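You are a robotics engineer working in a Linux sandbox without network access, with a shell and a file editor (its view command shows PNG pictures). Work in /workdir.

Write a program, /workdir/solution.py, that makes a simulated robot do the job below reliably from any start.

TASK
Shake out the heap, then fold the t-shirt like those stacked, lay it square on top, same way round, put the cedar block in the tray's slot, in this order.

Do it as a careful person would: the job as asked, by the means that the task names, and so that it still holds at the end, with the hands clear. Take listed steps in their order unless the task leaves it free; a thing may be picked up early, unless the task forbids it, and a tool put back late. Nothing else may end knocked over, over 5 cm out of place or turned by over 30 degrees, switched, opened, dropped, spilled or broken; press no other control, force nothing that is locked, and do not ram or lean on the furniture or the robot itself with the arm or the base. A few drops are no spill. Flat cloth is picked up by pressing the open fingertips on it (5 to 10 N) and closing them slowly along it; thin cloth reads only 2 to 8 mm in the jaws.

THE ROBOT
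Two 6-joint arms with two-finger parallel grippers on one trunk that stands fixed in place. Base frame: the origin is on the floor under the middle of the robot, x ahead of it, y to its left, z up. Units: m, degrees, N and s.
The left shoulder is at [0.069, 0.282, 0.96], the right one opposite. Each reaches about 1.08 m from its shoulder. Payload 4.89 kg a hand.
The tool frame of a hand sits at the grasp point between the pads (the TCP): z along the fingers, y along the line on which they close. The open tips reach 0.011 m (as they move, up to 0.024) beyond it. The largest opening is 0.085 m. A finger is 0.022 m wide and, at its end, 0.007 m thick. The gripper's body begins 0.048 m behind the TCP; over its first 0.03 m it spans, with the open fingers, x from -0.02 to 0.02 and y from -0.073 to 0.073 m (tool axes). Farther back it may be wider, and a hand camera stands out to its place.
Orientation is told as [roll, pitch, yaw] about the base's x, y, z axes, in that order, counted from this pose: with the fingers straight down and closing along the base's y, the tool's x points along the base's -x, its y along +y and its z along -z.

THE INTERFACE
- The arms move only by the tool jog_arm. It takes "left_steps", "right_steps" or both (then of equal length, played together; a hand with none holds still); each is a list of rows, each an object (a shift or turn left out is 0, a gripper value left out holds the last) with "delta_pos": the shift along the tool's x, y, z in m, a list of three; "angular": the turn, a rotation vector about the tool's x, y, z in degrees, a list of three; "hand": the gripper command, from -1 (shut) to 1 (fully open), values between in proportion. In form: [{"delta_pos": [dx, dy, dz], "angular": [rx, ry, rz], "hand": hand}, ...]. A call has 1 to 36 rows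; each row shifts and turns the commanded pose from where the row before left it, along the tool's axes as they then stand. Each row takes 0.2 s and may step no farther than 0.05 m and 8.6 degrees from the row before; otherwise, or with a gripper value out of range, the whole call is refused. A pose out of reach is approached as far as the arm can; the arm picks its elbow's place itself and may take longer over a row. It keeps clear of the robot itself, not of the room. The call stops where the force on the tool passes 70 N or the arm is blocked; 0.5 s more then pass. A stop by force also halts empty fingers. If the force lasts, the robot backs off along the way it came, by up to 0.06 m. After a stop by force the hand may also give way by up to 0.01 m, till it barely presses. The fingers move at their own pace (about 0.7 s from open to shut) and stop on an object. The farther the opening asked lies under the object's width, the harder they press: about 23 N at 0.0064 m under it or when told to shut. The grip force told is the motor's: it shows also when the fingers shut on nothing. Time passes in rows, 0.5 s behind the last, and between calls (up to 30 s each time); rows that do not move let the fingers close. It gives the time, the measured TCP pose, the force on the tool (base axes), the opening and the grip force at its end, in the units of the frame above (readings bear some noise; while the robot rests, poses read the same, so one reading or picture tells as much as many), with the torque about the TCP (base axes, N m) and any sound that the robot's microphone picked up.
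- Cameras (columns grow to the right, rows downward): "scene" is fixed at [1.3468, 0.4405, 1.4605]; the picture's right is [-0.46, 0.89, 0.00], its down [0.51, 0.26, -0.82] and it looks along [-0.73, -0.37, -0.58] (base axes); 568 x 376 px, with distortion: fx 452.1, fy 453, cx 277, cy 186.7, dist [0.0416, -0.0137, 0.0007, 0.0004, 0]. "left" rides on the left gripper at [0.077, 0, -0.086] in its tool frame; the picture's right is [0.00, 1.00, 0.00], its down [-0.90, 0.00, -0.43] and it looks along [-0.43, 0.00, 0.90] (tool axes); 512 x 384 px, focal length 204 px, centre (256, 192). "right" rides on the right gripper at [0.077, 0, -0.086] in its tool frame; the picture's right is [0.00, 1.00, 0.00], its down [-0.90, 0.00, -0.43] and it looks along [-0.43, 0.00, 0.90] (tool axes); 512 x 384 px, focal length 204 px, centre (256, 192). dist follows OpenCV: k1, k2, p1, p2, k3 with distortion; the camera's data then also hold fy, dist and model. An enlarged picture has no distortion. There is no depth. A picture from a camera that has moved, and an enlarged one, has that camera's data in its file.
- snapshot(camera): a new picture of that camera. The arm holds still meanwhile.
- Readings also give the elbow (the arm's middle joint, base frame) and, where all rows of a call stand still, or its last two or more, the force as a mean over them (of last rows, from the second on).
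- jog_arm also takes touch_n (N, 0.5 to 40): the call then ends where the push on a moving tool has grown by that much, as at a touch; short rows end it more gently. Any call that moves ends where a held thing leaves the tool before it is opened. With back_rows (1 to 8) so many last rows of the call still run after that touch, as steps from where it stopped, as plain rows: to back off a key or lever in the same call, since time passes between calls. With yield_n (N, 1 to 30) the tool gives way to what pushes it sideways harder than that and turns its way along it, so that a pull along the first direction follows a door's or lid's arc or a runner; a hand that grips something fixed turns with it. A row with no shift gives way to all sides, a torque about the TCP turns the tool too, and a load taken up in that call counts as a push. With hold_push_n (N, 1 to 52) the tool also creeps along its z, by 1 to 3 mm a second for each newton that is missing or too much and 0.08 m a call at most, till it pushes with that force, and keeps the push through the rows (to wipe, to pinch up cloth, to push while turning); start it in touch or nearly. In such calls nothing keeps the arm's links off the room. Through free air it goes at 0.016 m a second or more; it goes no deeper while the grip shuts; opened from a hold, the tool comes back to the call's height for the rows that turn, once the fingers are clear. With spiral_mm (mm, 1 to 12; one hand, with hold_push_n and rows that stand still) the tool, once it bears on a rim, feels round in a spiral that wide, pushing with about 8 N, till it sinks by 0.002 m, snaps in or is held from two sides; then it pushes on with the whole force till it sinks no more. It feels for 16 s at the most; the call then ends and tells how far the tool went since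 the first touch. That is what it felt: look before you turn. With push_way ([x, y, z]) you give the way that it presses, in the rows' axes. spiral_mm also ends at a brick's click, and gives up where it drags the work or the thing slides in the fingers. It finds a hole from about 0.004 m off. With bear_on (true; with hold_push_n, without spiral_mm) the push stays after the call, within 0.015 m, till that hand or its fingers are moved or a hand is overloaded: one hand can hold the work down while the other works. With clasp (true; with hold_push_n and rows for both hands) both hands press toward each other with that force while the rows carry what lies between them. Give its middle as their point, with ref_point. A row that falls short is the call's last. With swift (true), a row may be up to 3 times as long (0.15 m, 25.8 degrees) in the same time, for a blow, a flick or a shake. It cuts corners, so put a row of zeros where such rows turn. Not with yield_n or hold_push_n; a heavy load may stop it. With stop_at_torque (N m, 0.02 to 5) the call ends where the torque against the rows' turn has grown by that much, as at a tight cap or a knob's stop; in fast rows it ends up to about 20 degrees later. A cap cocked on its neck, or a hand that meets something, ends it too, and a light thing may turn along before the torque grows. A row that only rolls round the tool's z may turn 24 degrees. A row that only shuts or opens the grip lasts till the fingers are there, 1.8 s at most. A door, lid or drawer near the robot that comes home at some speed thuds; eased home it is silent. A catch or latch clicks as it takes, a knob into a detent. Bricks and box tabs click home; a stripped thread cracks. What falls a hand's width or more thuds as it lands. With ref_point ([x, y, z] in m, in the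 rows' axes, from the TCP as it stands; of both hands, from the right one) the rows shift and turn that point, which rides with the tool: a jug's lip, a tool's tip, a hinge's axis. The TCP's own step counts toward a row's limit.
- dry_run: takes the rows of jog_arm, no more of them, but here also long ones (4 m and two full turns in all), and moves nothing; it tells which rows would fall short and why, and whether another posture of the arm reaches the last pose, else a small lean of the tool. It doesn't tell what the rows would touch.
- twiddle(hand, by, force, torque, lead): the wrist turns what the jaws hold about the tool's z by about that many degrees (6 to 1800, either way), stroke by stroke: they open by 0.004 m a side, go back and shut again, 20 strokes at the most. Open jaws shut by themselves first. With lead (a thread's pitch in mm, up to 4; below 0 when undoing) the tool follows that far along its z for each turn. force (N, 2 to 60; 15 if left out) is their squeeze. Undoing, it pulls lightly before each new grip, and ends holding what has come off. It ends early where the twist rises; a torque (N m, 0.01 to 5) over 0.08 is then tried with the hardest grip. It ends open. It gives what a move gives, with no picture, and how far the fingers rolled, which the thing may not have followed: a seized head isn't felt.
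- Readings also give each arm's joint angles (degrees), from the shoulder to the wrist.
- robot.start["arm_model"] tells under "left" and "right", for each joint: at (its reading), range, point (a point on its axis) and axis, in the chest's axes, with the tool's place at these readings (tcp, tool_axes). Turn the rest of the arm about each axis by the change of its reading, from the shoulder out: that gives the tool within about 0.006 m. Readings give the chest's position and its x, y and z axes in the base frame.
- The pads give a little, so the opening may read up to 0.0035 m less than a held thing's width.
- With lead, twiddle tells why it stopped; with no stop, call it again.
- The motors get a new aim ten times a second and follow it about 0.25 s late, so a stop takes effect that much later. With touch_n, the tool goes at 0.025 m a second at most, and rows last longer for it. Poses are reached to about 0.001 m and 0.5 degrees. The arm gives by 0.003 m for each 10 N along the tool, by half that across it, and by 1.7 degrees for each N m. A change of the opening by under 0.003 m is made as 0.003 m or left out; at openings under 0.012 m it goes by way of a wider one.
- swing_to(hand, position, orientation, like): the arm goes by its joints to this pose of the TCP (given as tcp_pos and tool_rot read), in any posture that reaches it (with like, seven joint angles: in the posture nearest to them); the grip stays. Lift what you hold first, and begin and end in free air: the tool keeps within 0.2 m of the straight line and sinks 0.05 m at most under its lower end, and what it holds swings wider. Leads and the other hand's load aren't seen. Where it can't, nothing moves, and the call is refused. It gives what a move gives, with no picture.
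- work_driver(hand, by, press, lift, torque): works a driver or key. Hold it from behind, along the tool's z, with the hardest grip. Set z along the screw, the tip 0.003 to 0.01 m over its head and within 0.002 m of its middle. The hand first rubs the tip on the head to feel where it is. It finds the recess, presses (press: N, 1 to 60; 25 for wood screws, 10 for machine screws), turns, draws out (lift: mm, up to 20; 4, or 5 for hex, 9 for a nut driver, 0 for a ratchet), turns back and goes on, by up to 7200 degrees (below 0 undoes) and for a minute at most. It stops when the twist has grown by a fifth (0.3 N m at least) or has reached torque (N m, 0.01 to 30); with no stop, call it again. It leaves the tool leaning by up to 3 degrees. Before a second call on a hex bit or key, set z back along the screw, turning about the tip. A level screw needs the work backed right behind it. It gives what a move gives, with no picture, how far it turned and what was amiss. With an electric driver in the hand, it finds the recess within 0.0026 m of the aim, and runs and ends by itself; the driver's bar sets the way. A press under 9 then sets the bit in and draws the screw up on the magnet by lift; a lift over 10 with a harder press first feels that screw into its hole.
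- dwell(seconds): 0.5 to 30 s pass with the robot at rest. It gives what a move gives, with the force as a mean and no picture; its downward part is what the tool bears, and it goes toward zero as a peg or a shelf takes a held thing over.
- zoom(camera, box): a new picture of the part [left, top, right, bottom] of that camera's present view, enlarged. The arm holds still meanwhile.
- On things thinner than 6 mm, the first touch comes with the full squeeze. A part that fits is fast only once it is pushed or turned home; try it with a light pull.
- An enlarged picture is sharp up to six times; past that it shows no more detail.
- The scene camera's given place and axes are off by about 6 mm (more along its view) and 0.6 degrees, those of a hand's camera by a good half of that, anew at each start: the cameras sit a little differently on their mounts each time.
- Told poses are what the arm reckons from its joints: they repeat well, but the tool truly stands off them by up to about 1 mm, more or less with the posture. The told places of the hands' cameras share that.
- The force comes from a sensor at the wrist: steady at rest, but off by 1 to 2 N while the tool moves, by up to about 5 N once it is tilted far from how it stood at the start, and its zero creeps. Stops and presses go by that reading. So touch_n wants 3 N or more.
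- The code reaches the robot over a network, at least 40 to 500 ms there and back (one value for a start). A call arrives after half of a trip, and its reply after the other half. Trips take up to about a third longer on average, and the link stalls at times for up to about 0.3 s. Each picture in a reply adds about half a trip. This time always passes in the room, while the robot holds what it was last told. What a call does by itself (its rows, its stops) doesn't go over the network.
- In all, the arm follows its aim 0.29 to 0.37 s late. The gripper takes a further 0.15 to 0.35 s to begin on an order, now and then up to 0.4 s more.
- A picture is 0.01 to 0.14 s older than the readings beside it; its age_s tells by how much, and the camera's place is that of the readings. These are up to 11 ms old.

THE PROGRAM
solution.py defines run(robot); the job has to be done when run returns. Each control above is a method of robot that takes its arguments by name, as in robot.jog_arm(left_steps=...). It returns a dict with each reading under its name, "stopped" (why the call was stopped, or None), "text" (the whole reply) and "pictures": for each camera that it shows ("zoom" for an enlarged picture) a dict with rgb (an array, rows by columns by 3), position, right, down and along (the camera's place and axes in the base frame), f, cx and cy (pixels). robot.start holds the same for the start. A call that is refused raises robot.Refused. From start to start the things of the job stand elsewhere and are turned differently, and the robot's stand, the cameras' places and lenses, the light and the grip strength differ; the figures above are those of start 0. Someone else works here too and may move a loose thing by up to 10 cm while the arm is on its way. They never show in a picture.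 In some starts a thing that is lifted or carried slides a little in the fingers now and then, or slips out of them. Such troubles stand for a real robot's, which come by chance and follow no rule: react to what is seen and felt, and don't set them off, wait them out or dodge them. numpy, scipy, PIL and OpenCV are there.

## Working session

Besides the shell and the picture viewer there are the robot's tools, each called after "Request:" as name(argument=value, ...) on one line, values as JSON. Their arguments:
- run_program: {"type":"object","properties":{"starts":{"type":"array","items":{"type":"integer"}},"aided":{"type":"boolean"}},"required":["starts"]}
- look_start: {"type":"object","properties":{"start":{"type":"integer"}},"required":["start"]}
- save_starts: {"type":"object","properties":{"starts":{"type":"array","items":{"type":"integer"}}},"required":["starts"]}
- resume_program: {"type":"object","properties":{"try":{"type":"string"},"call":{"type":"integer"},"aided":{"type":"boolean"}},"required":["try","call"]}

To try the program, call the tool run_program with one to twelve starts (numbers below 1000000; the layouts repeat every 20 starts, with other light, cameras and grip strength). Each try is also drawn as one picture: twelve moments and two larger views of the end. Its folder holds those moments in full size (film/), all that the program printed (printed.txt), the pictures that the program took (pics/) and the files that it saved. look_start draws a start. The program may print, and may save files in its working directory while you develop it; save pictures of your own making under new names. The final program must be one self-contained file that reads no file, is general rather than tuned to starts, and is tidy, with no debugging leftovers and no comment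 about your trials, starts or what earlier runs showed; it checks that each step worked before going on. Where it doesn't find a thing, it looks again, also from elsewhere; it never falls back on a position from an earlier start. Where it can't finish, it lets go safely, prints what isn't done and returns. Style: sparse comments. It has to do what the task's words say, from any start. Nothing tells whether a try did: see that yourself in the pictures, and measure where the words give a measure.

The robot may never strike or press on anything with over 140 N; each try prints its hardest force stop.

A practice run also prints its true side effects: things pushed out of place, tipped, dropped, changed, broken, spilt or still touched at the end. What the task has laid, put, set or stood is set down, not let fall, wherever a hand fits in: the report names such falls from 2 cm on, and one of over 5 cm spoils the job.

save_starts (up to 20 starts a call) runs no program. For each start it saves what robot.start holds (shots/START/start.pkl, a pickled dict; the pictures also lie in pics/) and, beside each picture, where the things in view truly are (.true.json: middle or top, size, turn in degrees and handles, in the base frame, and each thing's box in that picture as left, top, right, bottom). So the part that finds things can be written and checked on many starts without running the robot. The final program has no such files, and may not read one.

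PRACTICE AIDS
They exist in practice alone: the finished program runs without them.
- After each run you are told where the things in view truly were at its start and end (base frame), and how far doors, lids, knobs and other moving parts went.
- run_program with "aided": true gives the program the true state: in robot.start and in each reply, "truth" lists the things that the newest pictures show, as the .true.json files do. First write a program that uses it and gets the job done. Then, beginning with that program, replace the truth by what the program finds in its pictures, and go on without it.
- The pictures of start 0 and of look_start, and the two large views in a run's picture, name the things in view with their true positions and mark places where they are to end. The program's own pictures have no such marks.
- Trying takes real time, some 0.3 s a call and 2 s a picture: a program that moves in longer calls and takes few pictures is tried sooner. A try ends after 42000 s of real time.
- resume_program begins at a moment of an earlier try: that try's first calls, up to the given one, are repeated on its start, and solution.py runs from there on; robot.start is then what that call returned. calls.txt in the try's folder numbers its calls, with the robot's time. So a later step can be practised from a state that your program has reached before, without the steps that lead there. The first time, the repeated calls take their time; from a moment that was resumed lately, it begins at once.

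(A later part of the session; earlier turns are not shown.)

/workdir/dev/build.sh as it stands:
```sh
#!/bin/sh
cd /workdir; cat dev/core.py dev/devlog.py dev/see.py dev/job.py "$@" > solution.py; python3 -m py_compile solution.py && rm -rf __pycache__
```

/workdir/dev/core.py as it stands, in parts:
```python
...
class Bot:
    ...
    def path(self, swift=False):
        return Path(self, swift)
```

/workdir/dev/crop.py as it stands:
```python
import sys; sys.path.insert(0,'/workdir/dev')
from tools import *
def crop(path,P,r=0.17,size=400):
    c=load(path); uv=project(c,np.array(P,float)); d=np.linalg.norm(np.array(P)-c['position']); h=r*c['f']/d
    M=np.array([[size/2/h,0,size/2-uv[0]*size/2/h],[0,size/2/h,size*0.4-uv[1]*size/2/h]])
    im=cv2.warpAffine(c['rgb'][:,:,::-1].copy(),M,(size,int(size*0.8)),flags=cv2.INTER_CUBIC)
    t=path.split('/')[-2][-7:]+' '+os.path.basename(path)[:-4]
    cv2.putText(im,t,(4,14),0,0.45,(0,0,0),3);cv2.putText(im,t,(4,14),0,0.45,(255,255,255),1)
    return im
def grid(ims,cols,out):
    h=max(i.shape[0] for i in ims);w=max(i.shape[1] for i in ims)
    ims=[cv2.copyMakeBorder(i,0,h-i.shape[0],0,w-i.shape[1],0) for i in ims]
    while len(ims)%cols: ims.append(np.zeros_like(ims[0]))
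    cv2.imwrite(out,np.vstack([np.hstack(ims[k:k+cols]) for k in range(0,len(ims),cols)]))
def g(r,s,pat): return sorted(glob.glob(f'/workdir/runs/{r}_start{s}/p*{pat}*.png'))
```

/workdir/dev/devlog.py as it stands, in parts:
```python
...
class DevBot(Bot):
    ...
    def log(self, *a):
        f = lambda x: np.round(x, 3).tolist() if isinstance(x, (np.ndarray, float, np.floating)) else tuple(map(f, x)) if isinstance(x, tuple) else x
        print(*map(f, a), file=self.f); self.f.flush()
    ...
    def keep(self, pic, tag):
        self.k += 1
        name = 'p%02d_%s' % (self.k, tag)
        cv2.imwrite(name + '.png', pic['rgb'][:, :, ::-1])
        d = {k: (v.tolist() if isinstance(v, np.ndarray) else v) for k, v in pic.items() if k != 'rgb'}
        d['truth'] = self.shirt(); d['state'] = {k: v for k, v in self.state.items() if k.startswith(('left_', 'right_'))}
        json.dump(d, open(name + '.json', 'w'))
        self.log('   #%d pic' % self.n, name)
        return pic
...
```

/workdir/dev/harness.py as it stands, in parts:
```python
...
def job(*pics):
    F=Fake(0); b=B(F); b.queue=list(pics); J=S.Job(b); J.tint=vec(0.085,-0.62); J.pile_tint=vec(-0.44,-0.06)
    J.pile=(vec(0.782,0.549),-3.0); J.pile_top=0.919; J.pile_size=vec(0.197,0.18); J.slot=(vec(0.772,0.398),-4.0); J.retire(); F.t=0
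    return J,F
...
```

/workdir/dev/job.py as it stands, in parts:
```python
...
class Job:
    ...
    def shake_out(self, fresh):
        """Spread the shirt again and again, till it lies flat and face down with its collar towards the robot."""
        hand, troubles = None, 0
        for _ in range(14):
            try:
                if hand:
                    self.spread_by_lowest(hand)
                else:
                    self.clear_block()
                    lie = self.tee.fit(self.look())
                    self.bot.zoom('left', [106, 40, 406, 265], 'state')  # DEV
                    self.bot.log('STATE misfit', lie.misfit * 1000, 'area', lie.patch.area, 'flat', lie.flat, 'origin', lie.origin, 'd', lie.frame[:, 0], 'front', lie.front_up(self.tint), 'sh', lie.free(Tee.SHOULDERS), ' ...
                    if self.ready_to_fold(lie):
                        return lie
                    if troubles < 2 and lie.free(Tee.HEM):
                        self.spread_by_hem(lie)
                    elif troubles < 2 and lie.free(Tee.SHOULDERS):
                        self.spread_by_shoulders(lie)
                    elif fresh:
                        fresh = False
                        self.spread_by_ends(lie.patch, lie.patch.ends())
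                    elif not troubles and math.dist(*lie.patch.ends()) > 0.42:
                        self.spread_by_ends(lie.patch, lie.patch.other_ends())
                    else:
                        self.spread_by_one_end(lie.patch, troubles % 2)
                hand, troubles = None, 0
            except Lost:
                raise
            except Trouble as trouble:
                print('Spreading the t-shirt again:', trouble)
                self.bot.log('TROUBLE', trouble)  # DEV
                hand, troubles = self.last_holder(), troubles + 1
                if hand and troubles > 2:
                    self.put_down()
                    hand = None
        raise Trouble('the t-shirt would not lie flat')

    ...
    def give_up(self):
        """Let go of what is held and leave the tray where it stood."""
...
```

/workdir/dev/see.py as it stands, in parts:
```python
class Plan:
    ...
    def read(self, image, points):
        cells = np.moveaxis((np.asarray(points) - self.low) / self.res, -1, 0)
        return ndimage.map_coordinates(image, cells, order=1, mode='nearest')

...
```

View /workdir/dev/a.png

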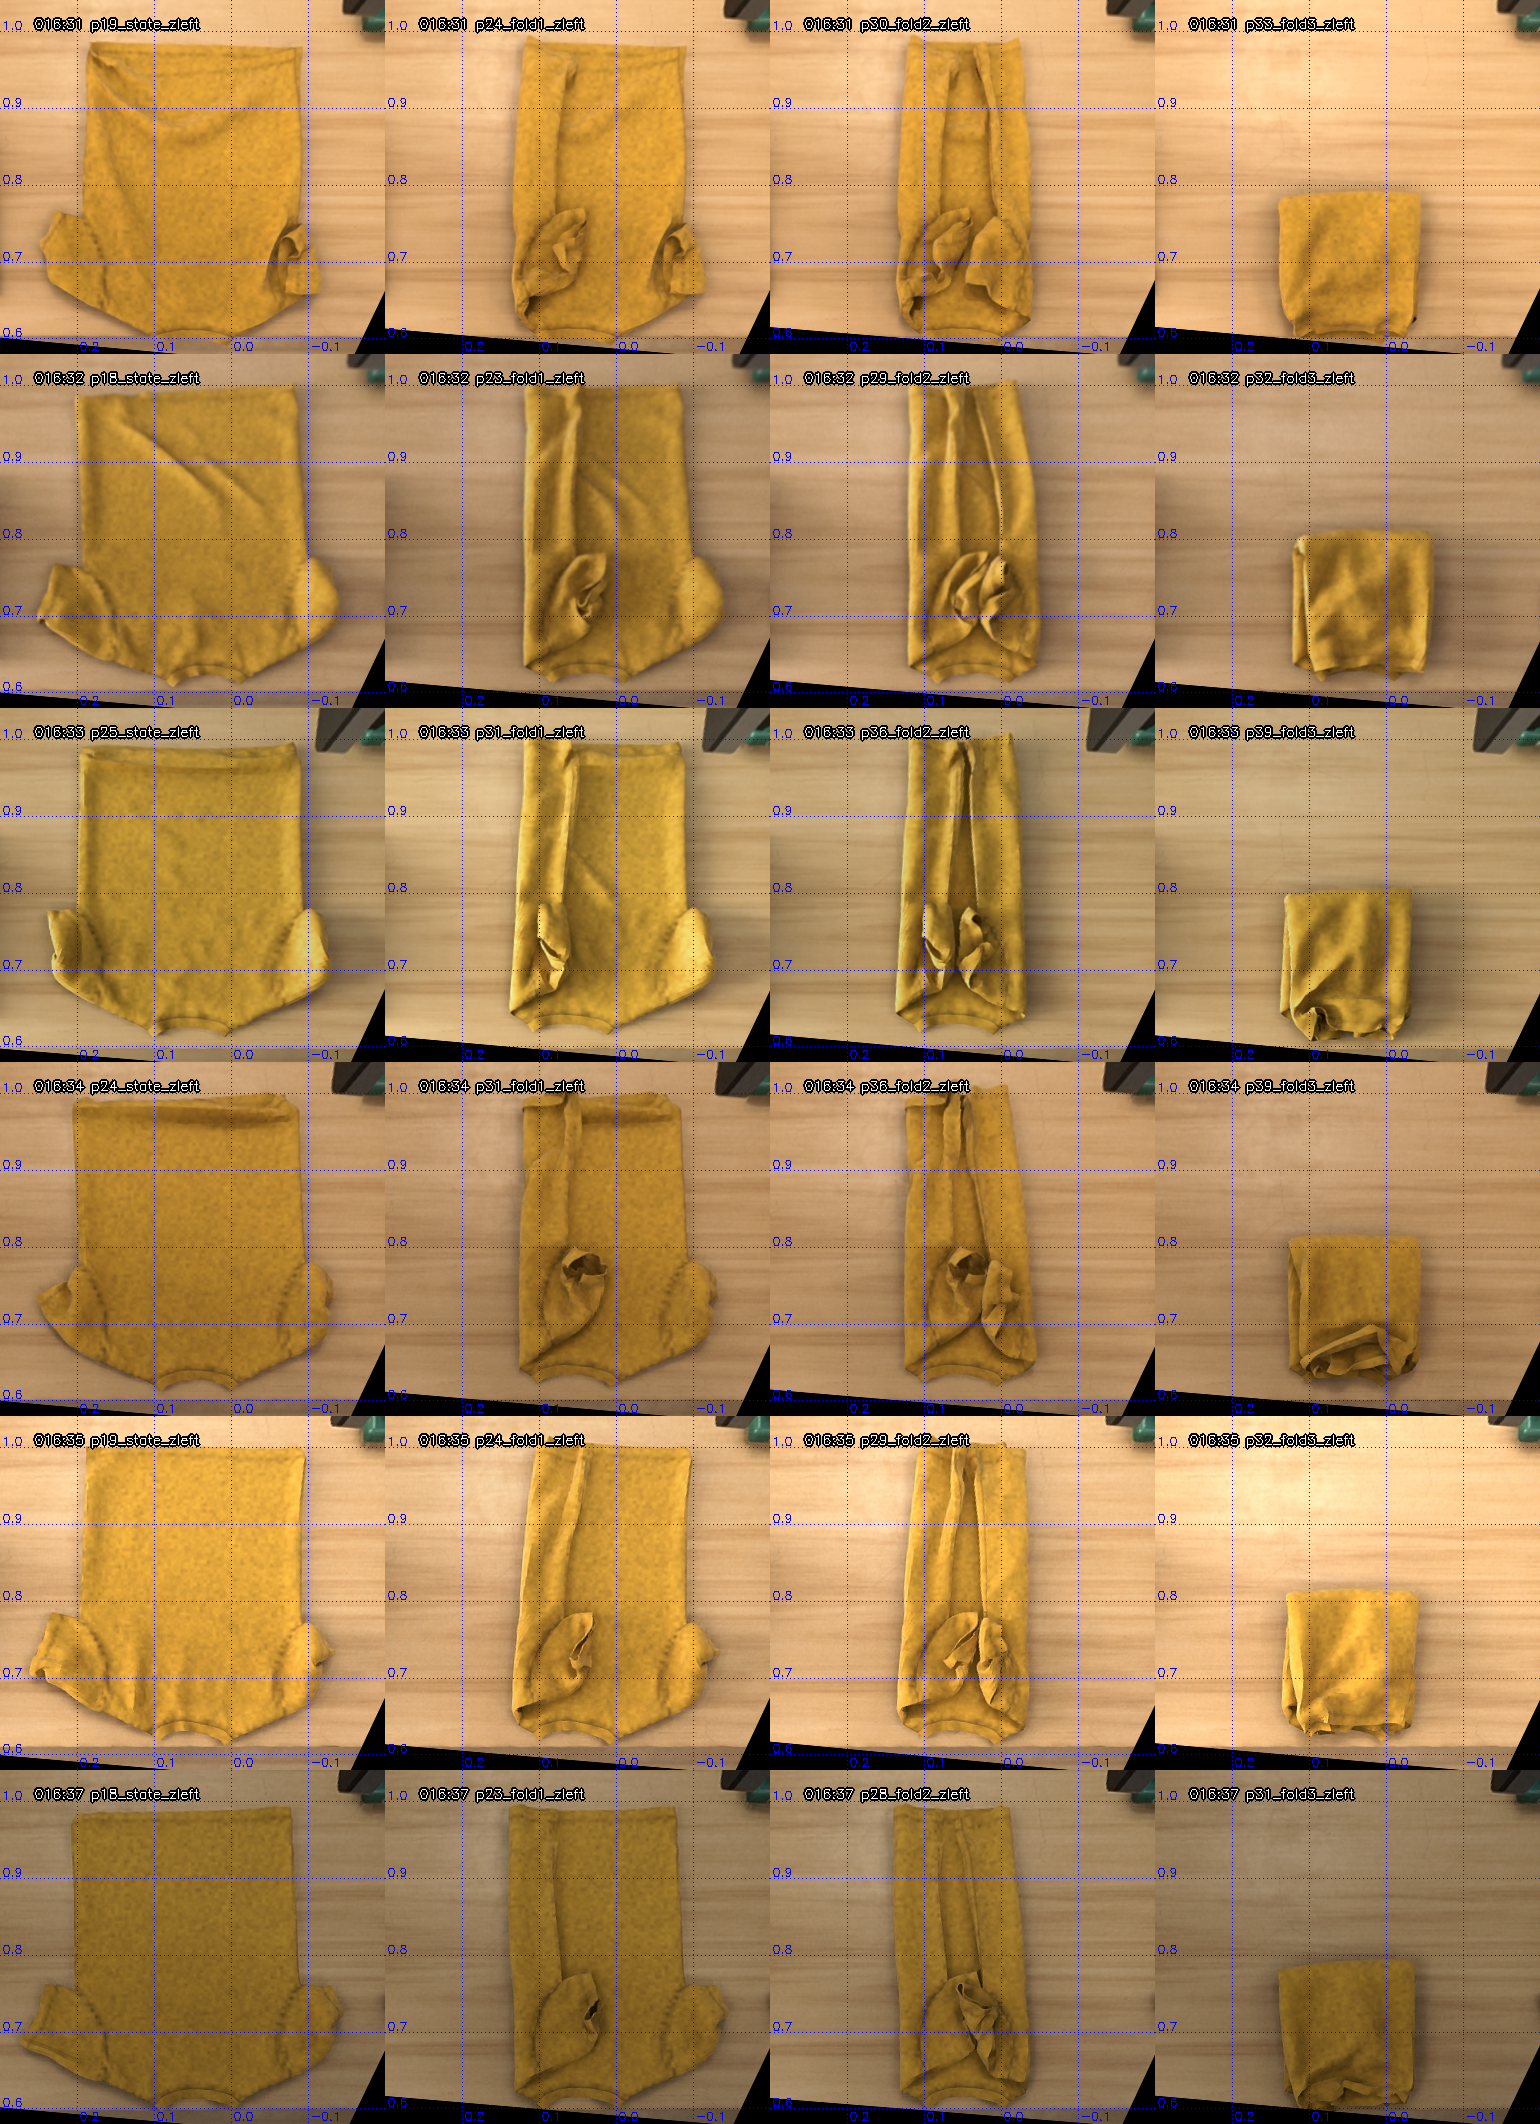

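```bash
cd /workdir/dev; cat > v7.py <<'E'
from crop import *
import sys,re
ims=[]
for a in sys.argv[1:]:
    r,s=a.split(':'); log=open(f'/workdir/runs/{r}_start{s}/log.txt').read()
    m=re.findall(r'TRAY \[.*?\] \(\[(.*?), (.*?)\]',log); P0=(float(m[0][0]),float(m[0][1]),0.915); P=(float(m[-1][0]),float(m[-1][1]),0.935)
    num=lambda f:int(os.path.basename(f)[1:].split('_')[0])
    n=num(g(r,s,'pilelaid')[-1]); looks=sorted(g(r,s,'look_left'),key=num)
    ims+=[crop([f for f in looks if num(f)<n][-2],P,0.15,380),crop([f for f in looks if num(f)>n][1],P,0.15,380),
          crop(g(r,s,'over_scene')[-1],P0,0.16,380),crop(g(r,s,'stacked_scene')[-1],P,0.16,380)]
grid(ims,4,'a.png')
E
python v7.py 016:32 016:33 016:34 016:37; grep -h "     T " ../runs/013_start{0,1,19}/log.txt ../runs/014_start4/log.txt | awk '{print $NF, $(NF-1)}' | tr '\n' ';' | cut -c1-1500
```

```text
0.964 0.18;0.957 0.18;0.951 0.18;1.252 0.14;1.252 0.17;1.252 0.18;0.887 0.64;0.876 0.66;0.876 0.67;0.878 0.64;0.891 0.5;0.891 0.52;0.89 0.52;0.89 0.48;1.291 0.16;1.288 0.14;1.29 0.15;0.89 0.81;0.877 0.92;0.872 0.92;0.873 0.88;0.898 0.74;0.897 0.74;0.892 0.73;0.883 0.73;0.883 0.73;0.883 0.71;0.895 0.5;0.892 0.5;0.887 0.5;0.887 0.5;0.887 0.48;0.904 0.26;0.896 0.26;0.897 0.27;0.894 0.24;0.953 0.31;0.955 0.32;0.955 0.31;0.955 0.31;0.964 0.18;0.947 0.19;0.947 0.17;1.256 0.21;1.257 0.17;1.254 0.22;0.894 0.6;0.879 0.65;0.878 0.61;1.286 0.17;1.286 0.14;1.286 0.15;0.887 0.92;0.874 0.97;0.874 0.97;0.874 0.94;0.897 0.72;0.893 0.72;0.889 0.72;0.887 0.72;0.887 0.72;0.887 0.7;0.902 0.54;0.902 0.54;0.902 0.53;0.901 0.53;0.901 0.53;0.9 0.51;0.901 0.27;0.893 0.27;0.893 0.27;0.888 0.25;0.952 0.28;0.954 0.3;0.954 0.3;0.954 0.29;0.964 0.18;0.952 0.19;0.949 0.17;1.258 0.2;1.254 0.18;1.254 0.23;0.892 0.6;0.874 0.66;0.874 0.66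;0.874 0.63;1.285 0.17;1.286 0.15;1.286 0.15;0.885 0.93;0.883 0.95;0.883 0.95;0.883 0.93;0.884 0.7;0.883 0.71;0.883 0.7;0.878 0.7;0.882 0.68;0.901 0.5;0.899 0.51;0.9 0.51;0.892 0.51;0.89 0.51;0.889 0.49;0.898 0.26;0.89 0.27;0.887 0.26;0.887 0.25;0.955 0.29;0.956 0.3;0.956 0.3;0.956 0.29;0.964 0.18;0.955 0.19;0.949 0.18;1.254 0.2;1.254 0.15;1.252 0.18;0.89 0.61;0.885 0.64;0.885 0.64;0.883 0.62;0.899 0.46;0.899 0.49;0.898 0.49;0.897 0.48;1.283 0.17;1.284 0.14;1.284 0.16;0.889 0.83;0.881 0.91;0.881 0.92;0.881 0.89;0.881 0.69;0.881 0.68;0.881 0.68;0.88 0.68;0.878 0.68;0.879 0.67;0
```

View /workdir/dev/a.png

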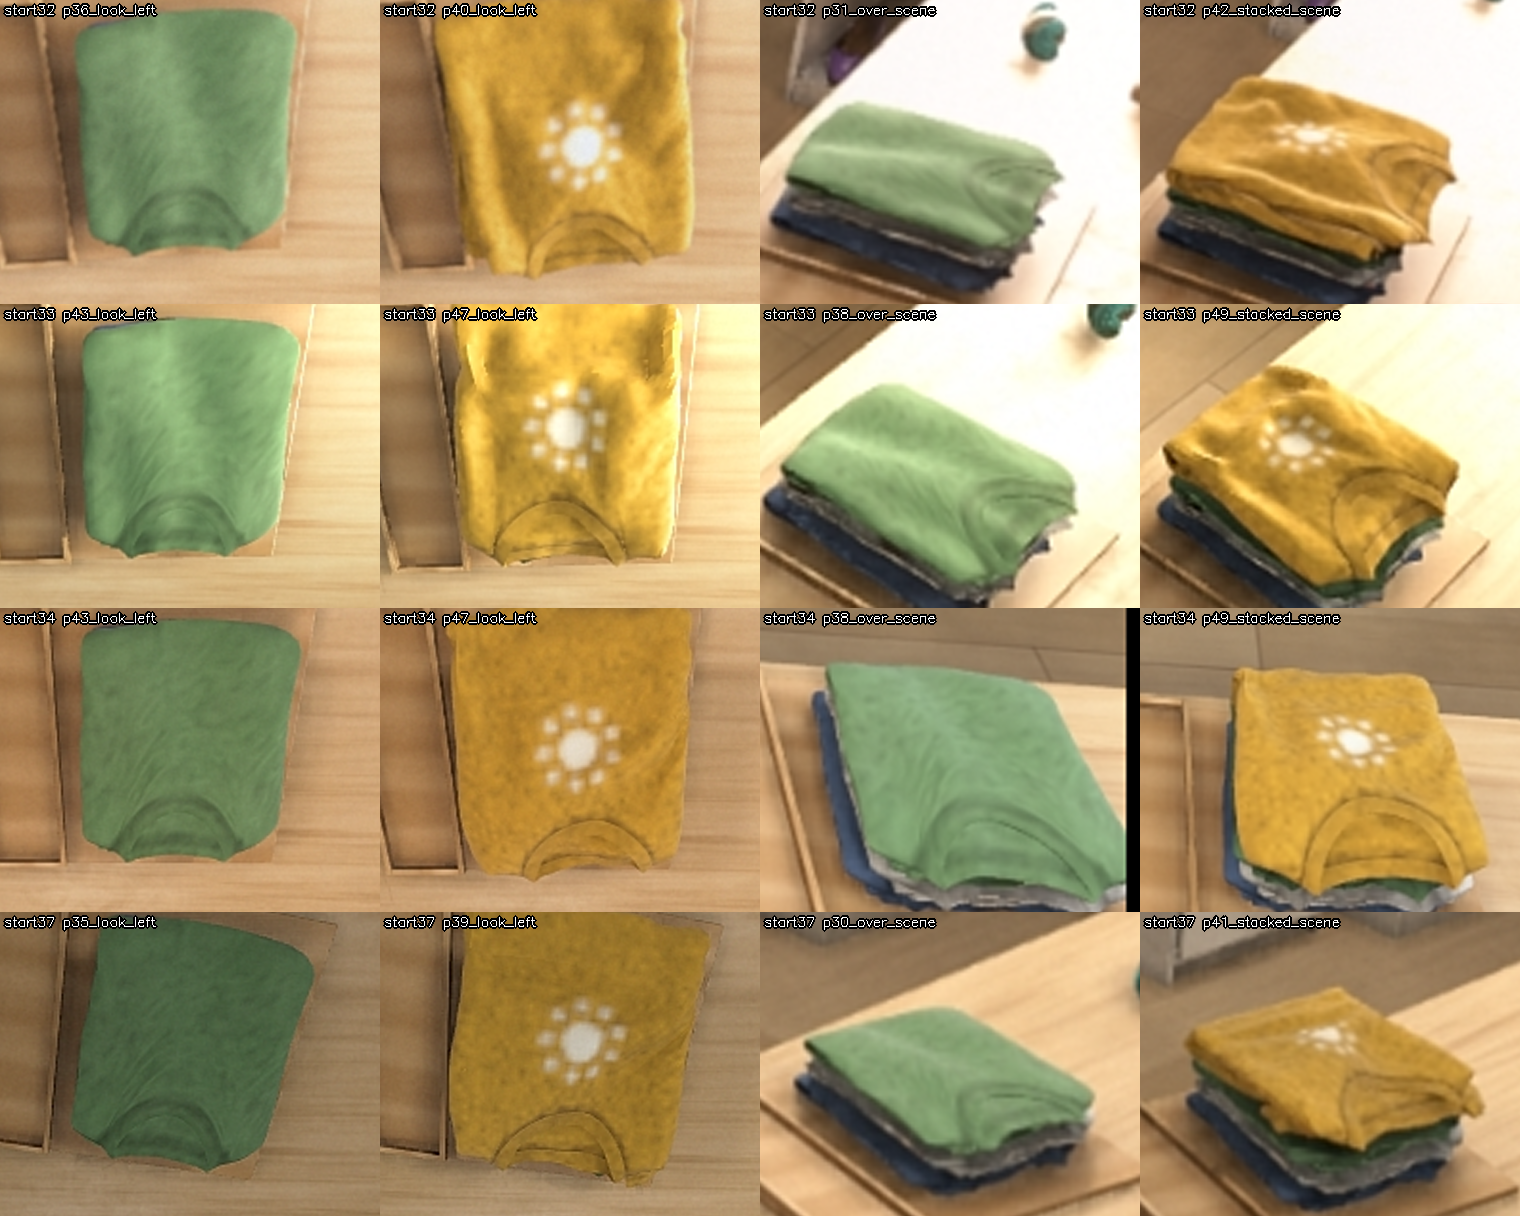

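```bash
cd /workdir/dev; python - <<'E'
def sub(f,a,b,n=1):
    s=open(f).read(); assert s.count(a)==n,(f,a,s.count(a)); open(f,'w').write(s.replace(a,b))
sub('job.py','''                    elif fresh:
                        fresh = False
''','''                    elif troubles < 2 and fresh:
''')
sub('job.py','''                hand, troubles = None, 0
            except Lost:''','''                hand, troubles, fresh = None, 0, False
            except Lost:''')
sub('job.py','''        except Trouble as trouble:
            job.give_up()''','''        except Exception as trouble:
            job.give_up()''')
sub('devlog.py',"name = 'p%02d_%s'","name = 'p%02d_%s'")
E
./build.sh; python t22.py 2>&1 | grep "t=\|TROUBLE\|Error" | cut -c1-200; grep -n "def shake_out" -A38 job.py | cut -c1-150
```

```text
   t=17.2 calls=9
   t=17.2 calls=9
   t=17.2 calls=9
   t=16.8 calls=7
   t=13.8 calls=5
   t=34.0 calls=12
358:    def shake_out(self, fresh):
359-        """Spread the shirt again and again, till it lies flat and face down with its collar towards the robot."""
360-        hand, troubles = None, 0
361-        for _ in range(14):
362-            try:
363-                if hand:
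364-                    self.spread_by_lowest(hand)
365-                else:
366-                    self.clear_block()
367-                    lie = self.tee.fit(self.look())
368-                    self.bot.zoom('left', [106, 40, 406, 265], 'state')  # DEV
369-                    self.bot.log('STATE misfit', lie.misfit * 1000, 'area', lie.patch.area, 'flat', lie.flat, 'origin', lie.origin, 'd', lie.frame
370-                    if self.ready_to_fold(lie):
371-                        return lie
372-                    if troubles < 2 and lie.free(Tee.HEM):
373-                        self.spread_by_hem(lie)
374-                    elif troubles < 2 and lie.free(Tee.SHOULDERS):
375-                        self.spread_by_shoulders(lie)
376-                    elif troubles < 2 and fresh:
377-                        self.spread_by_ends(lie.patch, lie.patch.ends())
378-                    elif not troubles and math.dist(*lie.patch.ends()) > 0.42:
379-                        self.spread_by_ends(lie.patch, lie.patch.other_ends())
380-                    else:
381-                        self.spread_by_one_end(lie.patch, troubles % 2)
382-                hand, troubles, fresh = None, 0, False
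383-            except Lost:
384-                raise
385-            except Trouble as trouble:
386-                print('Spreading the t-shirt again:', trouble)
387-                self.bot.log('TROUBLE', trouble)  # DEV
388-                hand, troubles = self.last_holder(), troubles + 1
389-                if hand and troubles > 2:
390-                    self.put_down()
391-                    hand = None
392-        raise Trouble('the t-shirt would not lie flat')
393-
394-    # Folding
395-
396-    def arc(self, point, radius, way, height, share):
```

Request:
run_program(starts=[28,22,23,25,26,27,36,38,30,29,20,21])

```text
start 28: the program ran to its end; ended at 338 s after 163 calls; force stops 0; side effects: none; picture: runs/017_start28/film.png
truly, at the start (base frame, m): yellow t-shirt middle [0.819, 0.076, 0.887], its own corners (two of the hem, then the upper outer ends) [[0.752, 0.043, 0.854], [0.821, 0.041, 0.852], [0.883, 0.003, 0.855], [0.784, 0.165, 0.855]], the middle of its top edge [0.882, 0.12, 0.859], 18% lying open; cedar block middle [0.71, -0.234, 0.86], turned -75.0 degrees; tray's slot top [0.758, 0.366, 0.858], turned -96.0 degrees
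truly, at the end (base frame, m): yellow t-shirt middle [0.756, 0.521, 0.933], its own corners (two of the hem, then the upper outer ends) [[0.851, 0.536, 0.93], [0.841, 0.487, 0.93], [0.759, 0.526, 0.934], [0.747, 0.586, 0.927]], the middle of its top edge [0.856, 0.516, 0.929], 26% lying open; cedar block middle [0.754, 0.37, 0.868], turned -96.0 degrees; tray's slot top [0.757, 0.369, 0.858], turned -96.0 degrees; eyelet press lever middle [1.045, -0.23, 1.149], turned to -0.0 degrees (shut 0.0, open 50.0)
truly, parts that move: eyelet press lever turns from 0 (shut) to 50 (open) degrees: -0 at the start, -0 to -0 on the way, -0 at the end; work table third drawer slides from 0 (shut) to 296 (open) mm: 0 at the start, 0 to 0 on the way, 0 at the end; work table second drawer slides from 0 (shut) to 296 (open) mm: 0 at the start, 0 to 0 on the way, 0 at the end; eyelet press ram slides from 0 (shut) to 22 (open) mm: -0 at the start, -0 to -0 on the way, -0 at the end; label printer power switch turns from -7 (shut) to 7 (open) degrees: -7 at the start, -7 to -7 on the way, -7 at the end; heat press heat dial turns from 0 (shut) to 180 (open) degrees: 0 at the start, 0 to 0 on the way, 0 at the end; label printer lid turns from 0 (shut) to 100 (open) degrees: -0 at the start, -0 to -0 on the way, -0 at the end
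Done: the t-shirt is on the pile and the cedar block in the slot.

start 22: the program ran to its end; ended at 12 s after 9 calls; force stops 0; side effects: none; picture: runs/017_start22/film.png
truly, at the start (base frame, m): yellow t-shirt middle [0.821, 0.065, 0.887], its own corners (two of the hem, then the upper outer ends) [[0.888, 0.097, 0.854], [0.819, 0.099, 0.852], [0.757, 0.137, 0.855], [0.856, -0.025, 0.855]], the middle of its top edge [0.758, 0.02, 0.859], 18% lying open; cedar block middle [0.709, -0.27, 0.86], turned -120.0 degrees; tray's slot top [0.768, 0.395, 0.858], turned -92.0 degrees
truly, at the end (base frame, m): yellow t-shirt middle [0.821, 0.065, 0.887], its own corners (two of the hem, then the upper outer ends) [[0.888, 0.097, 0.854], [0.819, 0.099, 0.852], [0.757, 0.137, 0.855], [0.856, -0.025, 0.855]], the middle of its top edge [0.758, 0.02, 0.859], 18% lying open; cedar block middle [0.709, -0.27, 0.86], turned -120.0 degrees; tray's slot top [0.768, 0.395, 0.858], turned -92.0 degrees; eyelet press lever middle [1.045, -0.23, 1.149], turned to -0.0 degrees (shut 0.0, open 50.0)
truly, parts that move: eyelet press lever turns from 0 (shut) to 50 (open) degrees: -0 at the start, -0 to -0 on the way, -0 at the end
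Stopped, as the heap and the pile are not both in sight. Not done: looking over the table; shaking out, folding and stacking the t-shirt; sliding the tray back; putting the cedar block in the slot; taking the hands away.

start 23: the program ran to its end; ended at 332 s after 149 calls; force stops 0; side effects: none; picture: runs/017_start23/film.png
truly, at the start (base frame, m): yellow t-shirt middle [0.821, 0.065, 0.887], its own corners (two of the hem, then the upper outer ends) [[0.888, 0.097, 0.854], [0.819, 0.099, 0.852], [0.757, 0.137, 0.855], [0.856, -0.025, 0.855]], the middle of its top edge [0.758, 0.02, 0.859], 18% lying open; cedar block middle [0.72, -0.248, 0.86], turned -103.0 degrees; tray's slot top [0.742, 0.384, 0.858], turned -98.0 degrees; folded green t-shirt middle [0.763, 0.534, 0.909], turned -98.0 degrees; wooden tray middle [0.757, 0.492, 0.859], turned -98.0 degrees; folded white t-shirt middle [0.764, 0.538, 0.888], turned -97.0 degrees; folded blue t-shirt middle [0.758, 0.533, 0.868], turned -99.0 degrees; work table second drawer middle [0.775, 0.395, 0.704], slid to 0.0 (shut 0.0, open 0.296)
truly, at the end (base frame, m): yellow t-shirt middle [0.749, 0.536, 0.932], its own corners (two of the hem, then the upper outer ends) [[0.84, 0.585, 0.925], [0.825, 0.485, 0.925], [0.781, 0.535, 0.924], [0.76, 0.579, 0.928]], the middle of its top edge [0.852, 0.519, 0.917], 30% lying open; cedar block middle [0.729, 0.39, 0.868], turned -98.0 degrees; tray's slot top [0.73, 0.39, 0.858], turned -98.0 degrees; eyelet press lever middle [1.045, -0.23, 1.149], turned to -0.0 degrees (shut 0.0, open 50.0)
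truly, parts that move: work table second drawer slides from 0 (shut) to 296 (open) mm: 0 at the start, 0 to 0 on the way, 0 at the end; eyelet press lever turns from 0 (shut) to 50 (open) degrees: -0 at the start, -0 to -0 on the way, -0 at the end; work table third drawer slides from 0 (shut) to 296 (open) mm: 0 at the start, 0 to 0 on the way, 0 at the end; eyelet press ram slides from 0 (shut) to 22 (open) mm: -0 at the start, -0 to -0 on the way, -0 at the end; label printer power switch turns from -7 (shut) to 7 (open) degrees: -7 at the start, -7 to -7 on the way, -7 at the end; label printer lid turns from 0 (shut) to 100 (open) degrees: -0 at the start, -0 to -0 on the way, -0 at the end; heat press heat dial turns from 0 (shut) to 180 (open) degrees: 0 at the start, 0 to 0 on the way, 0 at the end
Done: the t-shirt is on the pile and the cedar block in the slot.

start 25: the program ran to its end; ended at 511 s after 259 calls; force stops 0; side effects: none; picture: runs/017_start25/film.png
truly, at the start (base frame, m): yellow t-shirt middle [0.821, 0.065, 0.887], its own corners (two of the hem, then the upper outer ends) [[0.888, 0.097, 0.854], [0.819, 0.099, 0.852], [0.757, 0.137, 0.855], [0.856, -0.025, 0.855]], the middle of its top edge [0.758, 0.02, 0.859], 18% lying open; cedar block middle [0.703, -0.238, 0.86], turned -89.0 degrees; tray's slot top [0.752, 0.385, 0.858], turned -87.0 degrees; folded green t-shirt middle [0.743, 0.536, 0.909], turned -86.0 degrees
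truly, at the end (base frame, m): yellow t-shirt middle [0.733, 0.539, 0.933], its own corners (two of the hem, then the upper outer ends) [[0.816, 0.597, 0.926], [0.83, 0.513, 0.92], [0.766, 0.547, 0.93], [0.751, 0.61, 0.943]], the middle of its top edge [0.834, 0.545, 0.921], 28% lying open; cedar block middle [0.749, 0.388, 0.868], turned -86.0 degrees; tray's slot top [0.752, 0.387, 0.858], turned -86.0 degrees; eyelet press lever middle [1.045, -0.23, 1.149], turned to -0.0 degrees (shut 0.0, open 50.0)
truly, parts that move: eyelet press lever turns from 0 (shut) to 50 (open) degrees: -0 at the start, -0 to -0 on the way, -0 at the end; work table second drawer slides from 0 (shut) to 296 (open) mm: 0 at the start, 0 to 0 on the way, 0 at the end; work table third drawer slides from 0 (shut) to 296 (open) mm: 0 at the start, 0 to 0 on the way, 0 at the end; eyelet press ram slides from 0 (shut) to 22 (open) mm: -0 at the start, -0 to -0 on the way, 0 at the end; label printer power switch turns from -7 (shut) to 7 (open) degrees: -7 at the start, -7 to -7 on the way, -7 at the end; label printer lid turns from 0 (shut) to 100 (open) degrees: -0 at the start, -0 to -0 on the way, -0 at the end; heat press heat dial turns from 0 (shut) to 180 (open) degrees: 0 at the start, 0 to 0 on the way, 0 at the end
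Spreading the t-shirt again: a hand got no good hold of the cloth
Spreading the t-shirt again: a hand got no good hold of the cloth
Gripping again: a hand got no good hold of the cloth
Done: the t-shirt is on the pile and the cedar block in the slot.

start 26: the program ran to its end; ended at 271 s after 158 calls; force stops 0; side effects: none; picture: runs/017_start26/film.png
truly, at the start (base frame, m): yellow t-shirt middle [0.821, 0.065, 0.887], its own corners (two of the hem, then the upper outer ends) [[0.888, 0.097, 0.854], [0.819, 0.099, 0.852], [0.757, 0.137, 0.855], [0.856, -0.025, 0.855]], the middle of its top edge [0.758, 0.02, 0.859], 18% lying open; cedar block middle [0.737, -0.242, 0.86], turned -62.0 degrees; tray's slot top [0.793, 0.362, 0.858], turned -80.0 degrees
truly, at the end (base frame, m): yellow t-shirt middle [0.748, 0.51, 0.933], its own corners (two of the hem, then the upper outer ends) [[0.84, 0.546, 0.926], [0.854, 0.476, 0.929], [0.764, 0.516, 0.923], [0.756, 0.543, 0.928]], the middle of its top edge [0.847, 0.52, 0.93], 27% lying open; cedar block middle [0.788, 0.365, 0.868], turned -80.0 degrees; tray's slot top [0.792, 0.364, 0.858], turned -79.0 degrees; eyelet press lever middle [1.045, -0.23, 1.149], turned to -0.0 degrees (shut 0.0, open 50.0)
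truly, parts that move: eyelet press lever turns from 0 (shut) to 50 (open) degrees: -0 at the start, -0 to -0 on the way, -0 at the end; work table second drawer slides from 0 (shut) to 296 (open) mm: 0 at the start, 0 to 0 on the way, 0 at the end; work table third drawer slides from 0 (shut) to 296 (open) mm: 0 at the start, 0 to 0 on the way, 0 at the end; eyelet press ram slides from 0 (shut) to 22 (open) mm: -0 at the start, -0 to -0 on the way, -0 at the end; label printer power switch turns from -7 (shut) to 7 (open) degrees: -7 at the start, -7 to -7 on the way, -7 at the end; label printer lid turns from 0 (shut) to 100 (open) degrees: -0 at the start, -0 to -0 on the way, -0 at the end; heat press heat dial turns from 0 (shut) to 180 (open) degrees: 0 at the start, 0 to 0 on the way, 0 at the end
Done: the t-shirt is on the pile and the cedar block in the slot.

start 27: the program ran to its end; ended at 286 s after 139 calls; force stops 0; side effects: none; picture: runs/017_start27/film.png
truly, at the start (base frame, m): yellow t-shirt middle [0.819, 0.076, 0.887], its own corners (two of the hem, then the upper outer ends) [[0.752, 0.043, 0.854], [0.821, 0.041, 0.852], [0.883, 0.003, 0.855], [0.784, 0.165, 0.855]], the middle of its top edge [0.882, 0.12, 0.859], 18% lying open; cedar block middle [0.713, -0.248, 0.86], turned -107.0 degrees; tray's slot top [0.767, 0.395, 0.858], turned -92.0 degrees
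truly, at the end (base frame, m): yellow t-shirt middle [0.758, 0.546, 0.933], its own corners (two of the hem, then the upper outer ends) [[0.851, 0.591, 0.925], [0.837, 0.512, 0.936], [0.764, 0.507, 0.927], [0.772, 0.522, 0.948]], the middle of its top edge [0.856, 0.553, 0.922], 27% lying open; cedar block middle [0.765, 0.395, 0.868], turned -92.0 degrees; tray's slot top [0.768, 0.395, 0.858], turned -92.0 degrees; eyelet press lever middle [1.045, -0.23, 1.149], turned to -0.0 degrees (shut 0.0, open 50.0)
truly, parts that move: eyelet press lever turns from 0 (shut) to 50 (open) degrees: -0 at the start, -0 to -0 on the way, -0 at the end; work table third drawer slides from 0 (shut) to 296 (open) mm: 0 at the start, 0 to 0 on the way, 0 at the end; work table second drawer slides from 0 (shut) to 296 (open) mm: 0 at the start, 0 to 0 on the way, 0 at the end; eyelet press ram slides from 0 (shut) to 22 (open) mm: -0 at the start, -0 to -0 on the way, -0 at the end; label printer power switch turns from -7 (shut) to 7 (open) degrees: -7 at the start, -7 to -7 on the way, -7 at the end; label printer lid turns from 0 (shut) to 100 (open) degrees: -0 at the start, -0 to -0 on the way, -0 at the end; heat press heat dial turns from 0 (shut) to 180 (open) degrees: 0 at the start, 0 to 0 on the way, 0 at the end
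Done: the t-shirt is on the pile and the cedar block in the slot.

start 36: the program ran to its end; ended at 236 s after 139 calls; force stops 0; side effects: none; picture: runs/017_start36/film.png
truly, at the start (base frame, m): yellow t-shirt middle [0.819, 0.076, 0.887], its own corners (two of the hem, then the upper outer ends) [[0.752, 0.043, 0.854], [0.821, 0.041, 0.852], [0.883, 0.003, 0.855], [0.784, 0.165, 0.855]], the middle of its top edge [0.882, 0.12, 0.859], 18% lying open; cedar block middle [0.734, -0.243, 0.86], turned -100.0 degrees; tray's slot top [0.764, 0.37, 0.858], turned -98.0 degrees
truly, at the end (base frame, m): yellow t-shirt middle [0.784, 0.522, 0.933], its own corners (two of the hem, then the upper outer ends) [[0.877, 0.563, 0.925], [0.855, 0.471, 0.927], [0.791, 0.456, 0.929], [0.814, 0.513, 0.927]], the middle of its top edge [0.884, 0.511, 0.919], 29% lying open; cedar block middle [0.765, 0.374, 0.868], turned -100.0 degrees; tray's slot top [0.764, 0.373, 0.858], turned -99.0 degrees; eyelet press lever middle [1.045, -0.23, 1.149], turned to -0.0 degrees (shut 0.0, open 50.0)
truly, parts that move: eyelet press lever turns from 0 (shut) to 50 (open) degrees: -0 at the start, -0 to -0 on the way, -0 at the end; work table third drawer slides from 0 (shut) to 296 (open) mm: 0 at the start, 0 to 0 on the way, 0 at the end; work table second drawer slides from 0 (shut) to 296 (open) mm: 0 at the start, 0 to 0 on the way, 0 at the end; eyelet press ram slides from 0 (shut) to 22 (open) mm: -0 at the start, -0 to -0 on the way, -0 at the end; label printer power switch turns from -7 (shut) to 7 (open) degrees: -7 at the start, -7 to -7 on the way, -7 at the end; label printer lid turns from 0 (shut) to 100 (open) degrees: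 -0 at the start, -0 to -0 on the way, -0 at the end; heat press heat dial turns from 0 (shut) to 180 (open) degrees: 0 at the start, 0 to 0 on the way, 0 at the end
Done: the t-shirt is on the pile and the cedar block in the slot.

start 38: the program ran to its end; ended at 259 s after 160 calls; force stops 0; side effects: none; picture: runs/017_start38/film.png
truly, at the start (base frame, m): yellow t-shirt middle [0.821, 0.065, 0.887], its own corners (two of the hem, then the upper outer ends) [[0.888, 0.097, 0.854], [0.819, 0.099, 0.852], [0.757, 0.137, 0.855], [0.856, -0.025, 0.855]], the middle of its top edge [0.758, 0.02, 0.859], 18% lying open; cedar block middle [0.73, -0.24, 0.86], turned -64.0 degrees; tray's slot top [0.749, 0.369, 0.858], turned -94.0 degrees
truly, at the end (base frame, m): yellow t-shirt middle [0.747, 0.52, 0.933], its own corners (two of the hem, then the upper outer ends) [[0.839, 0.561, 0.93], [0.827, 0.434, 0.933], [0.788, 0.507, 0.939], [0.764, 0.557, 0.928]], the middle of its top edge [0.845, 0.505, 0.92], 29% lying open; cedar block middle [0.747, 0.373, 0.868], turned -95.0 degrees; tray's slot top [0.747, 0.371, 0.858], turned -94.0 degrees; eyelet press lever middle [1.045, -0.23, 1.149], turned to -0.0 degrees (shut 0.0, open 50.0)
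truly, parts that move: eyelet press lever turns from 0 (shut) to 50 (open) degrees: -0 at the start, -0 to -0 on the way, -0 at the end; work table second drawer slides from 0 (shut) to 296 (open) mm: 0 at the start, 0 to 0 on the way, 0 at the end; work table third drawer slides from 0 (shut) to 296 (open) mm: 0 at the start, 0 to 0 on the way, 0 at the end; eyelet press ram slides from 0 (shut) to 22 (open) mm: -0 at the start, -0 to -0 on the way, -0 at the end; label printer power switch turns from -7 (shut) to 7 (open) degrees: -7 at the start, -7 to -7 on the way, -7 at the end; label printer lid turns from 0 (shut) to 100 (open) degrees: -0 at the start, -0 to -0 on the way, -0 at the end; heat press heat dial turns from 0 (shut) to 180 (open) degrees: 0 at the start, 0 to 0 on the way, 0 at the end
Done: the t-shirt is on the pile and the cedar block in the slot.

start 30: the program ran to its end; ended at 496 s after 230 calls; force stops 0; side effects: bundle tray was pushed out of place; child tee is still touched; picture: runs/017_start30/film.png
truly, at the start (base frame, m): yellow t-shirt middle [0.819, 0.076, 0.887], its own corners (two of the hem, then the upper outer ends) [[0.752, 0.043, 0.854], [0.821, 0.041, 0.852], [0.883, 0.003, 0.855], [0.784, 0.165, 0.855]], the middle of its top edge [0.882, 0.12, 0.859], 18% lying open; cedar block middle [0.734, -0.266, 0.86], turned -91.0 degrees; tray's slot top [0.74, 0.387, 0.858], turned -94.0 degrees
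truly, at the end (base frame, m): yellow t-shirt middle [0.702, 0.039, 0.861], its own corners (two of the hem, then the upper outer ends) [[0.591, 0.058, 0.844], [0.604, -0.005, 0.852], [0.702, -0.041, 0.868], [0.712, 0.048, 0.872]], the middle of its top edge [0.618, 0.037, 0.852], 25% lying open; cedar block middle [0.734, -0.266, 0.86], turned -91.0 degrees; tray's slot top [0.725, 0.204, 0.858], turned -94.0 degrees; wooden tray middle [0.733, 0.312, 0.859], turned -94.0 degrees; folded blue t-shirt middle [0.731, 0.353, 0.868], turned -96.0 degrees; folded green t-shirt middle [0.736, 0.354, 0.909], turned -94.0 degrees; folded white t-shirt middle [0.738, 0.359, 0.888], turned -93.0 degrees; eyelet press ram middle [1.07, -0.23, 0.959], slid to -0.0 (shut 0.0, open 0.022); eyelet press lever middle [1.045, -0.23, 1.149], turned to -0.0 degrees (shut 0.0, open 50.0)
truly, parts that move: eyelet press lever turns from 0 (shut) to 50 (open) degrees: -0 at the start, -0 to -0 on the way, -0 at the end; work table second drawer slides from 0 (shut) to 296 (open) mm: 0 at the start, 0 to 0 on the way, 0 at the end; work table third drawer slides from 0 (shut) to 296 (open) mm: 0 at the start, 0 to 0 on the way, 0 at the end; eyelet press ram slides from 0 (shut) to 22 (open) mm: -0 at the start, -0 to -0 on the way, -0 at the end; parcel scale tare button slides from 0 (shut) to 2 (open) mm: -0 at the start, -0 to -0 on the way, -0 at the end; label printer power switch turns from -7 (shut) to 7 (open) degrees: -7 at the start, -7 to -7 on the way, -7 at the end; label printer print button slides from 0 (shut) to 2 (open) mm: -0 at the start, -0 to -0 on the way, -0 at the end; heat press heat dial turns from 0 (shut) to 180 (open) degrees: 0 at the start, 0 to 0 on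 the way, 0 at the end
Spreading the t-shirt again: a hand got no good hold of the cloth
Spreading the t-shirt again: a hand got no good hold of the cloth
cap

start 29: the program ran to its end; ended at 292 s after 150 calls; force stops 0; side effects: none; picture: runs/017_start29/film.png
truly, at the start (base frame, m): yellow t-shirt middle [0.821, 0.065, 0.887], its own corners (two of the hem, then the upper outer ends) [[0.888, 0.097, 0.854], [0.819, 0.099, 0.852], [0.757, 0.137, 0.855], [0.856, -0.025, 0.855]], the middle of its top edge [0.758, 0.02, 0.859], 18% lying open; cedar block middle [0.706, -0.246, 0.86], turned -94.0 degrees; tray's slot top [0.78, 0.398, 0.858], turned -91.0 degrees
truly, at the end (base frame, m): yellow t-shirt middle [0.771, 0.552, 0.932], its own corners (two of the hem, then the upper outer ends) [[0.871, 0.607, 0.929], [0.859, 0.52, 0.928], [0.803, 0.579, 0.924], [0.796, 0.52, 0.937]], the middle of its top edge [0.874, 0.548, 0.922], 28% lying open; cedar block middle [0.78, 0.402, 0.868], turned -91.0 degrees; tray's slot top [0.78, 0.401, 0.858], turned -90.0 degrees; eyelet press lever middle [1.045, -0.23, 1.149], turned to -0.0 degrees (shut 0.0, open 50.0)
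truly, parts that move: eyelet press lever turns from 0 (shut) to 50 (open) degrees: -0 at the start, -0 to -0 on the way, -0 at the end; work table second drawer slides from 0 (shut) to 296 (open) mm: 0 at the start, 0 to 0 on the way, 0 at the end; work table third drawer slides from 0 (shut) to 296 (open) mm: 0 at the start, 0 to 0 on the way, 0 at the end; eyelet press ram slides from 0 (shut) to 22 (open) mm: -0 at the start, -0 to -0 on the way, -0 at the end; label printer power switch turns from -7 (shut) to 7 (open) degrees: -7 at the start, -7 to -7 on the way, -7 at the end; label printer lid turns from 0 (shut) to 100 (open) degrees: -0 at the start, -0 to -0 on the way, -0 at the end; heat press heat dial turns from 0 (shut) to 180 (open) degrees: 0 at the start, 0 to 0 on the way, 0 at the end
Done: the t-shirt is on the pile and the cedar block in the slot.

start 20: the program ran to its end; ended at 265 s after 145 calls; force stops 0; side effects: none; picture: runs/017_start20/film.png
truly, at the start (base frame, m): yellow t-shirt middle [0.821, 0.065, 0.887], its own corners (two of the hem, then the upper outer ends) [[0.888, 0.097, 0.854], [0.819, 0.099, 0.852], [0.757, 0.137, 0.855], [0.856, -0.025, 0.855]], the middle of its top edge [0.758, 0.02, 0.859], 18% lying open; cedar block middle [0.726, -0.266, 0.86], turned -108.0 degrees; tray's slot top [0.772, 0.398, 0.858], turned -94.0 degrees
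truly, at the end (base frame, m): yellow t-shirt middle [0.776, 0.552, 0.933], its own corners (two of the hem, then the upper outer ends) [[0.865, 0.617, 0.918], [0.852, 0.507, 0.936], [0.803, 0.573, 0.924], [0.803, 0.544, 0.941]], the middle of its top edge [0.882, 0.527, 0.919], 30% lying open; cedar block middle [0.773, 0.401, 0.868], turned -94.0 degrees; tray's slot top [0.773, 0.4, 0.858], turned -94.0 degrees; eyelet press lever middle [1.045, -0.23, 1.149], turned to -0.0 degrees (shut 0.0, open 50.0)
truly, parts that move: eyelet press lever turns from 0 (shut) to 50 (open) degrees: -0 at the start, -0 to -0 on the way, -0 at the end; work table second drawer slides from 0 (shut) to 296 (open) mm: 0 at the start, 0 to 0 on the way, 0 at the end; work table third drawer slides from 0 (shut) to 296 (open) mm: 0 at the start, 0 to 0 on the way, 0 at the end; eyelet press ram slides from 0 (shut) to 22 (open) mm: -0 at the start, -0 to -0 on the way, -0 at the end; label printer power switch turns from -7 (shut) to 7 (open) degrees: -7 at the start, -7 to -7 on the way, -7 at the end; label printer lid turns from 0 (shut) to 100 (open) degrees: -0 at the start, -0 to -0 on the way, -0 at the end; heat press heat dial turns from 0 (shut) to 180 (open) degrees: 0 at the start, 0 to 0 on the way, 0 at the end
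Done: the t-shirt is on the pile and the cedar block in the slot.

start 21: the program ran to its end; ended at 232 s after 143 calls; force stops 0; side effects: none; picture: runs/017_start21/film.png
truly, at the start (base frame, m): yellow t-shirt middle [0.819, 0.076, 0.887], its own corners (two of the hem, then the upper outer ends) [[0.752, 0.043, 0.854], [0.821, 0.041, 0.852], [0.883, 0.003, 0.855], [0.784, 0.165, 0.855]], the middle of its top edge [0.882, 0.12, 0.859], 18% lying open; cedar block middle [0.704, -0.244, 0.86], turned -66.0 degrees; tray's slot top [0.773, 0.376, 0.858], turned -83.0 degrees; folded green t-shirt middle [0.754, 0.526, 0.909], turned -83.0 degrees
truly, at the end (base frame, m): yellow t-shirt middle [0.74, 0.524, 0.933], its own corners (two of the hem, then the upper outer ends) [[0.831, 0.577, 0.927], [0.825, 0.499, 0.927], [0.748, 0.493, 0.937], [0.723, 0.564, 0.928]], the middle of its top edge [0.839, 0.546, 0.924], 26% lying open; cedar block middle [0.774, 0.374, 0.868], turned -83.0 degrees; tray's slot top [0.774, 0.375, 0.858], turned -82.0 degrees; eyelet press lever middle [1.045, -0.23, 1.149], turned to -0.0 degrees (shut 0.0, open 50.0)
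truly, parts that move: eyelet press lever turns from 0 (shut) to 50 (open) degrees: -0 at the start, -0 to -0 on the way, -0 at the end; work table second drawer slides from 0 (shut) to 296 (open) mm: 0 at the start, 0 to 0 on the way, 0 at the end; work table third drawer slides from 0 (shut) to 296 (open) mm: 0 at the start, 0 to 0 on the way, 0 at the end; eyelet press ram slides from 0 (shut) to 22 (open) mm: -0 at the start, -0 to -0 on the way, -0 at the end; parcel scale tare button slides from 0 (shut) to 2 (open) mm: -0 at the start, -0 to -0 on the way, -0 at the end; label printer power switch turns from -7 (shut) to 7 (open) degrees: -7 at the start, -7 to -7 on the way, -7 at the end; label printer print button slides from 0 (shut) to 2 (open) mm: -0 at the start, -0 to -0 on the way, -0 at the end; label printer lid turns from 0 (shut) to 100 (open) degrees: -0 at the start, -0 to -0 on the way, -0 at the end
Done: the t-shirt is on the pile and the cedar block in the slot.
```

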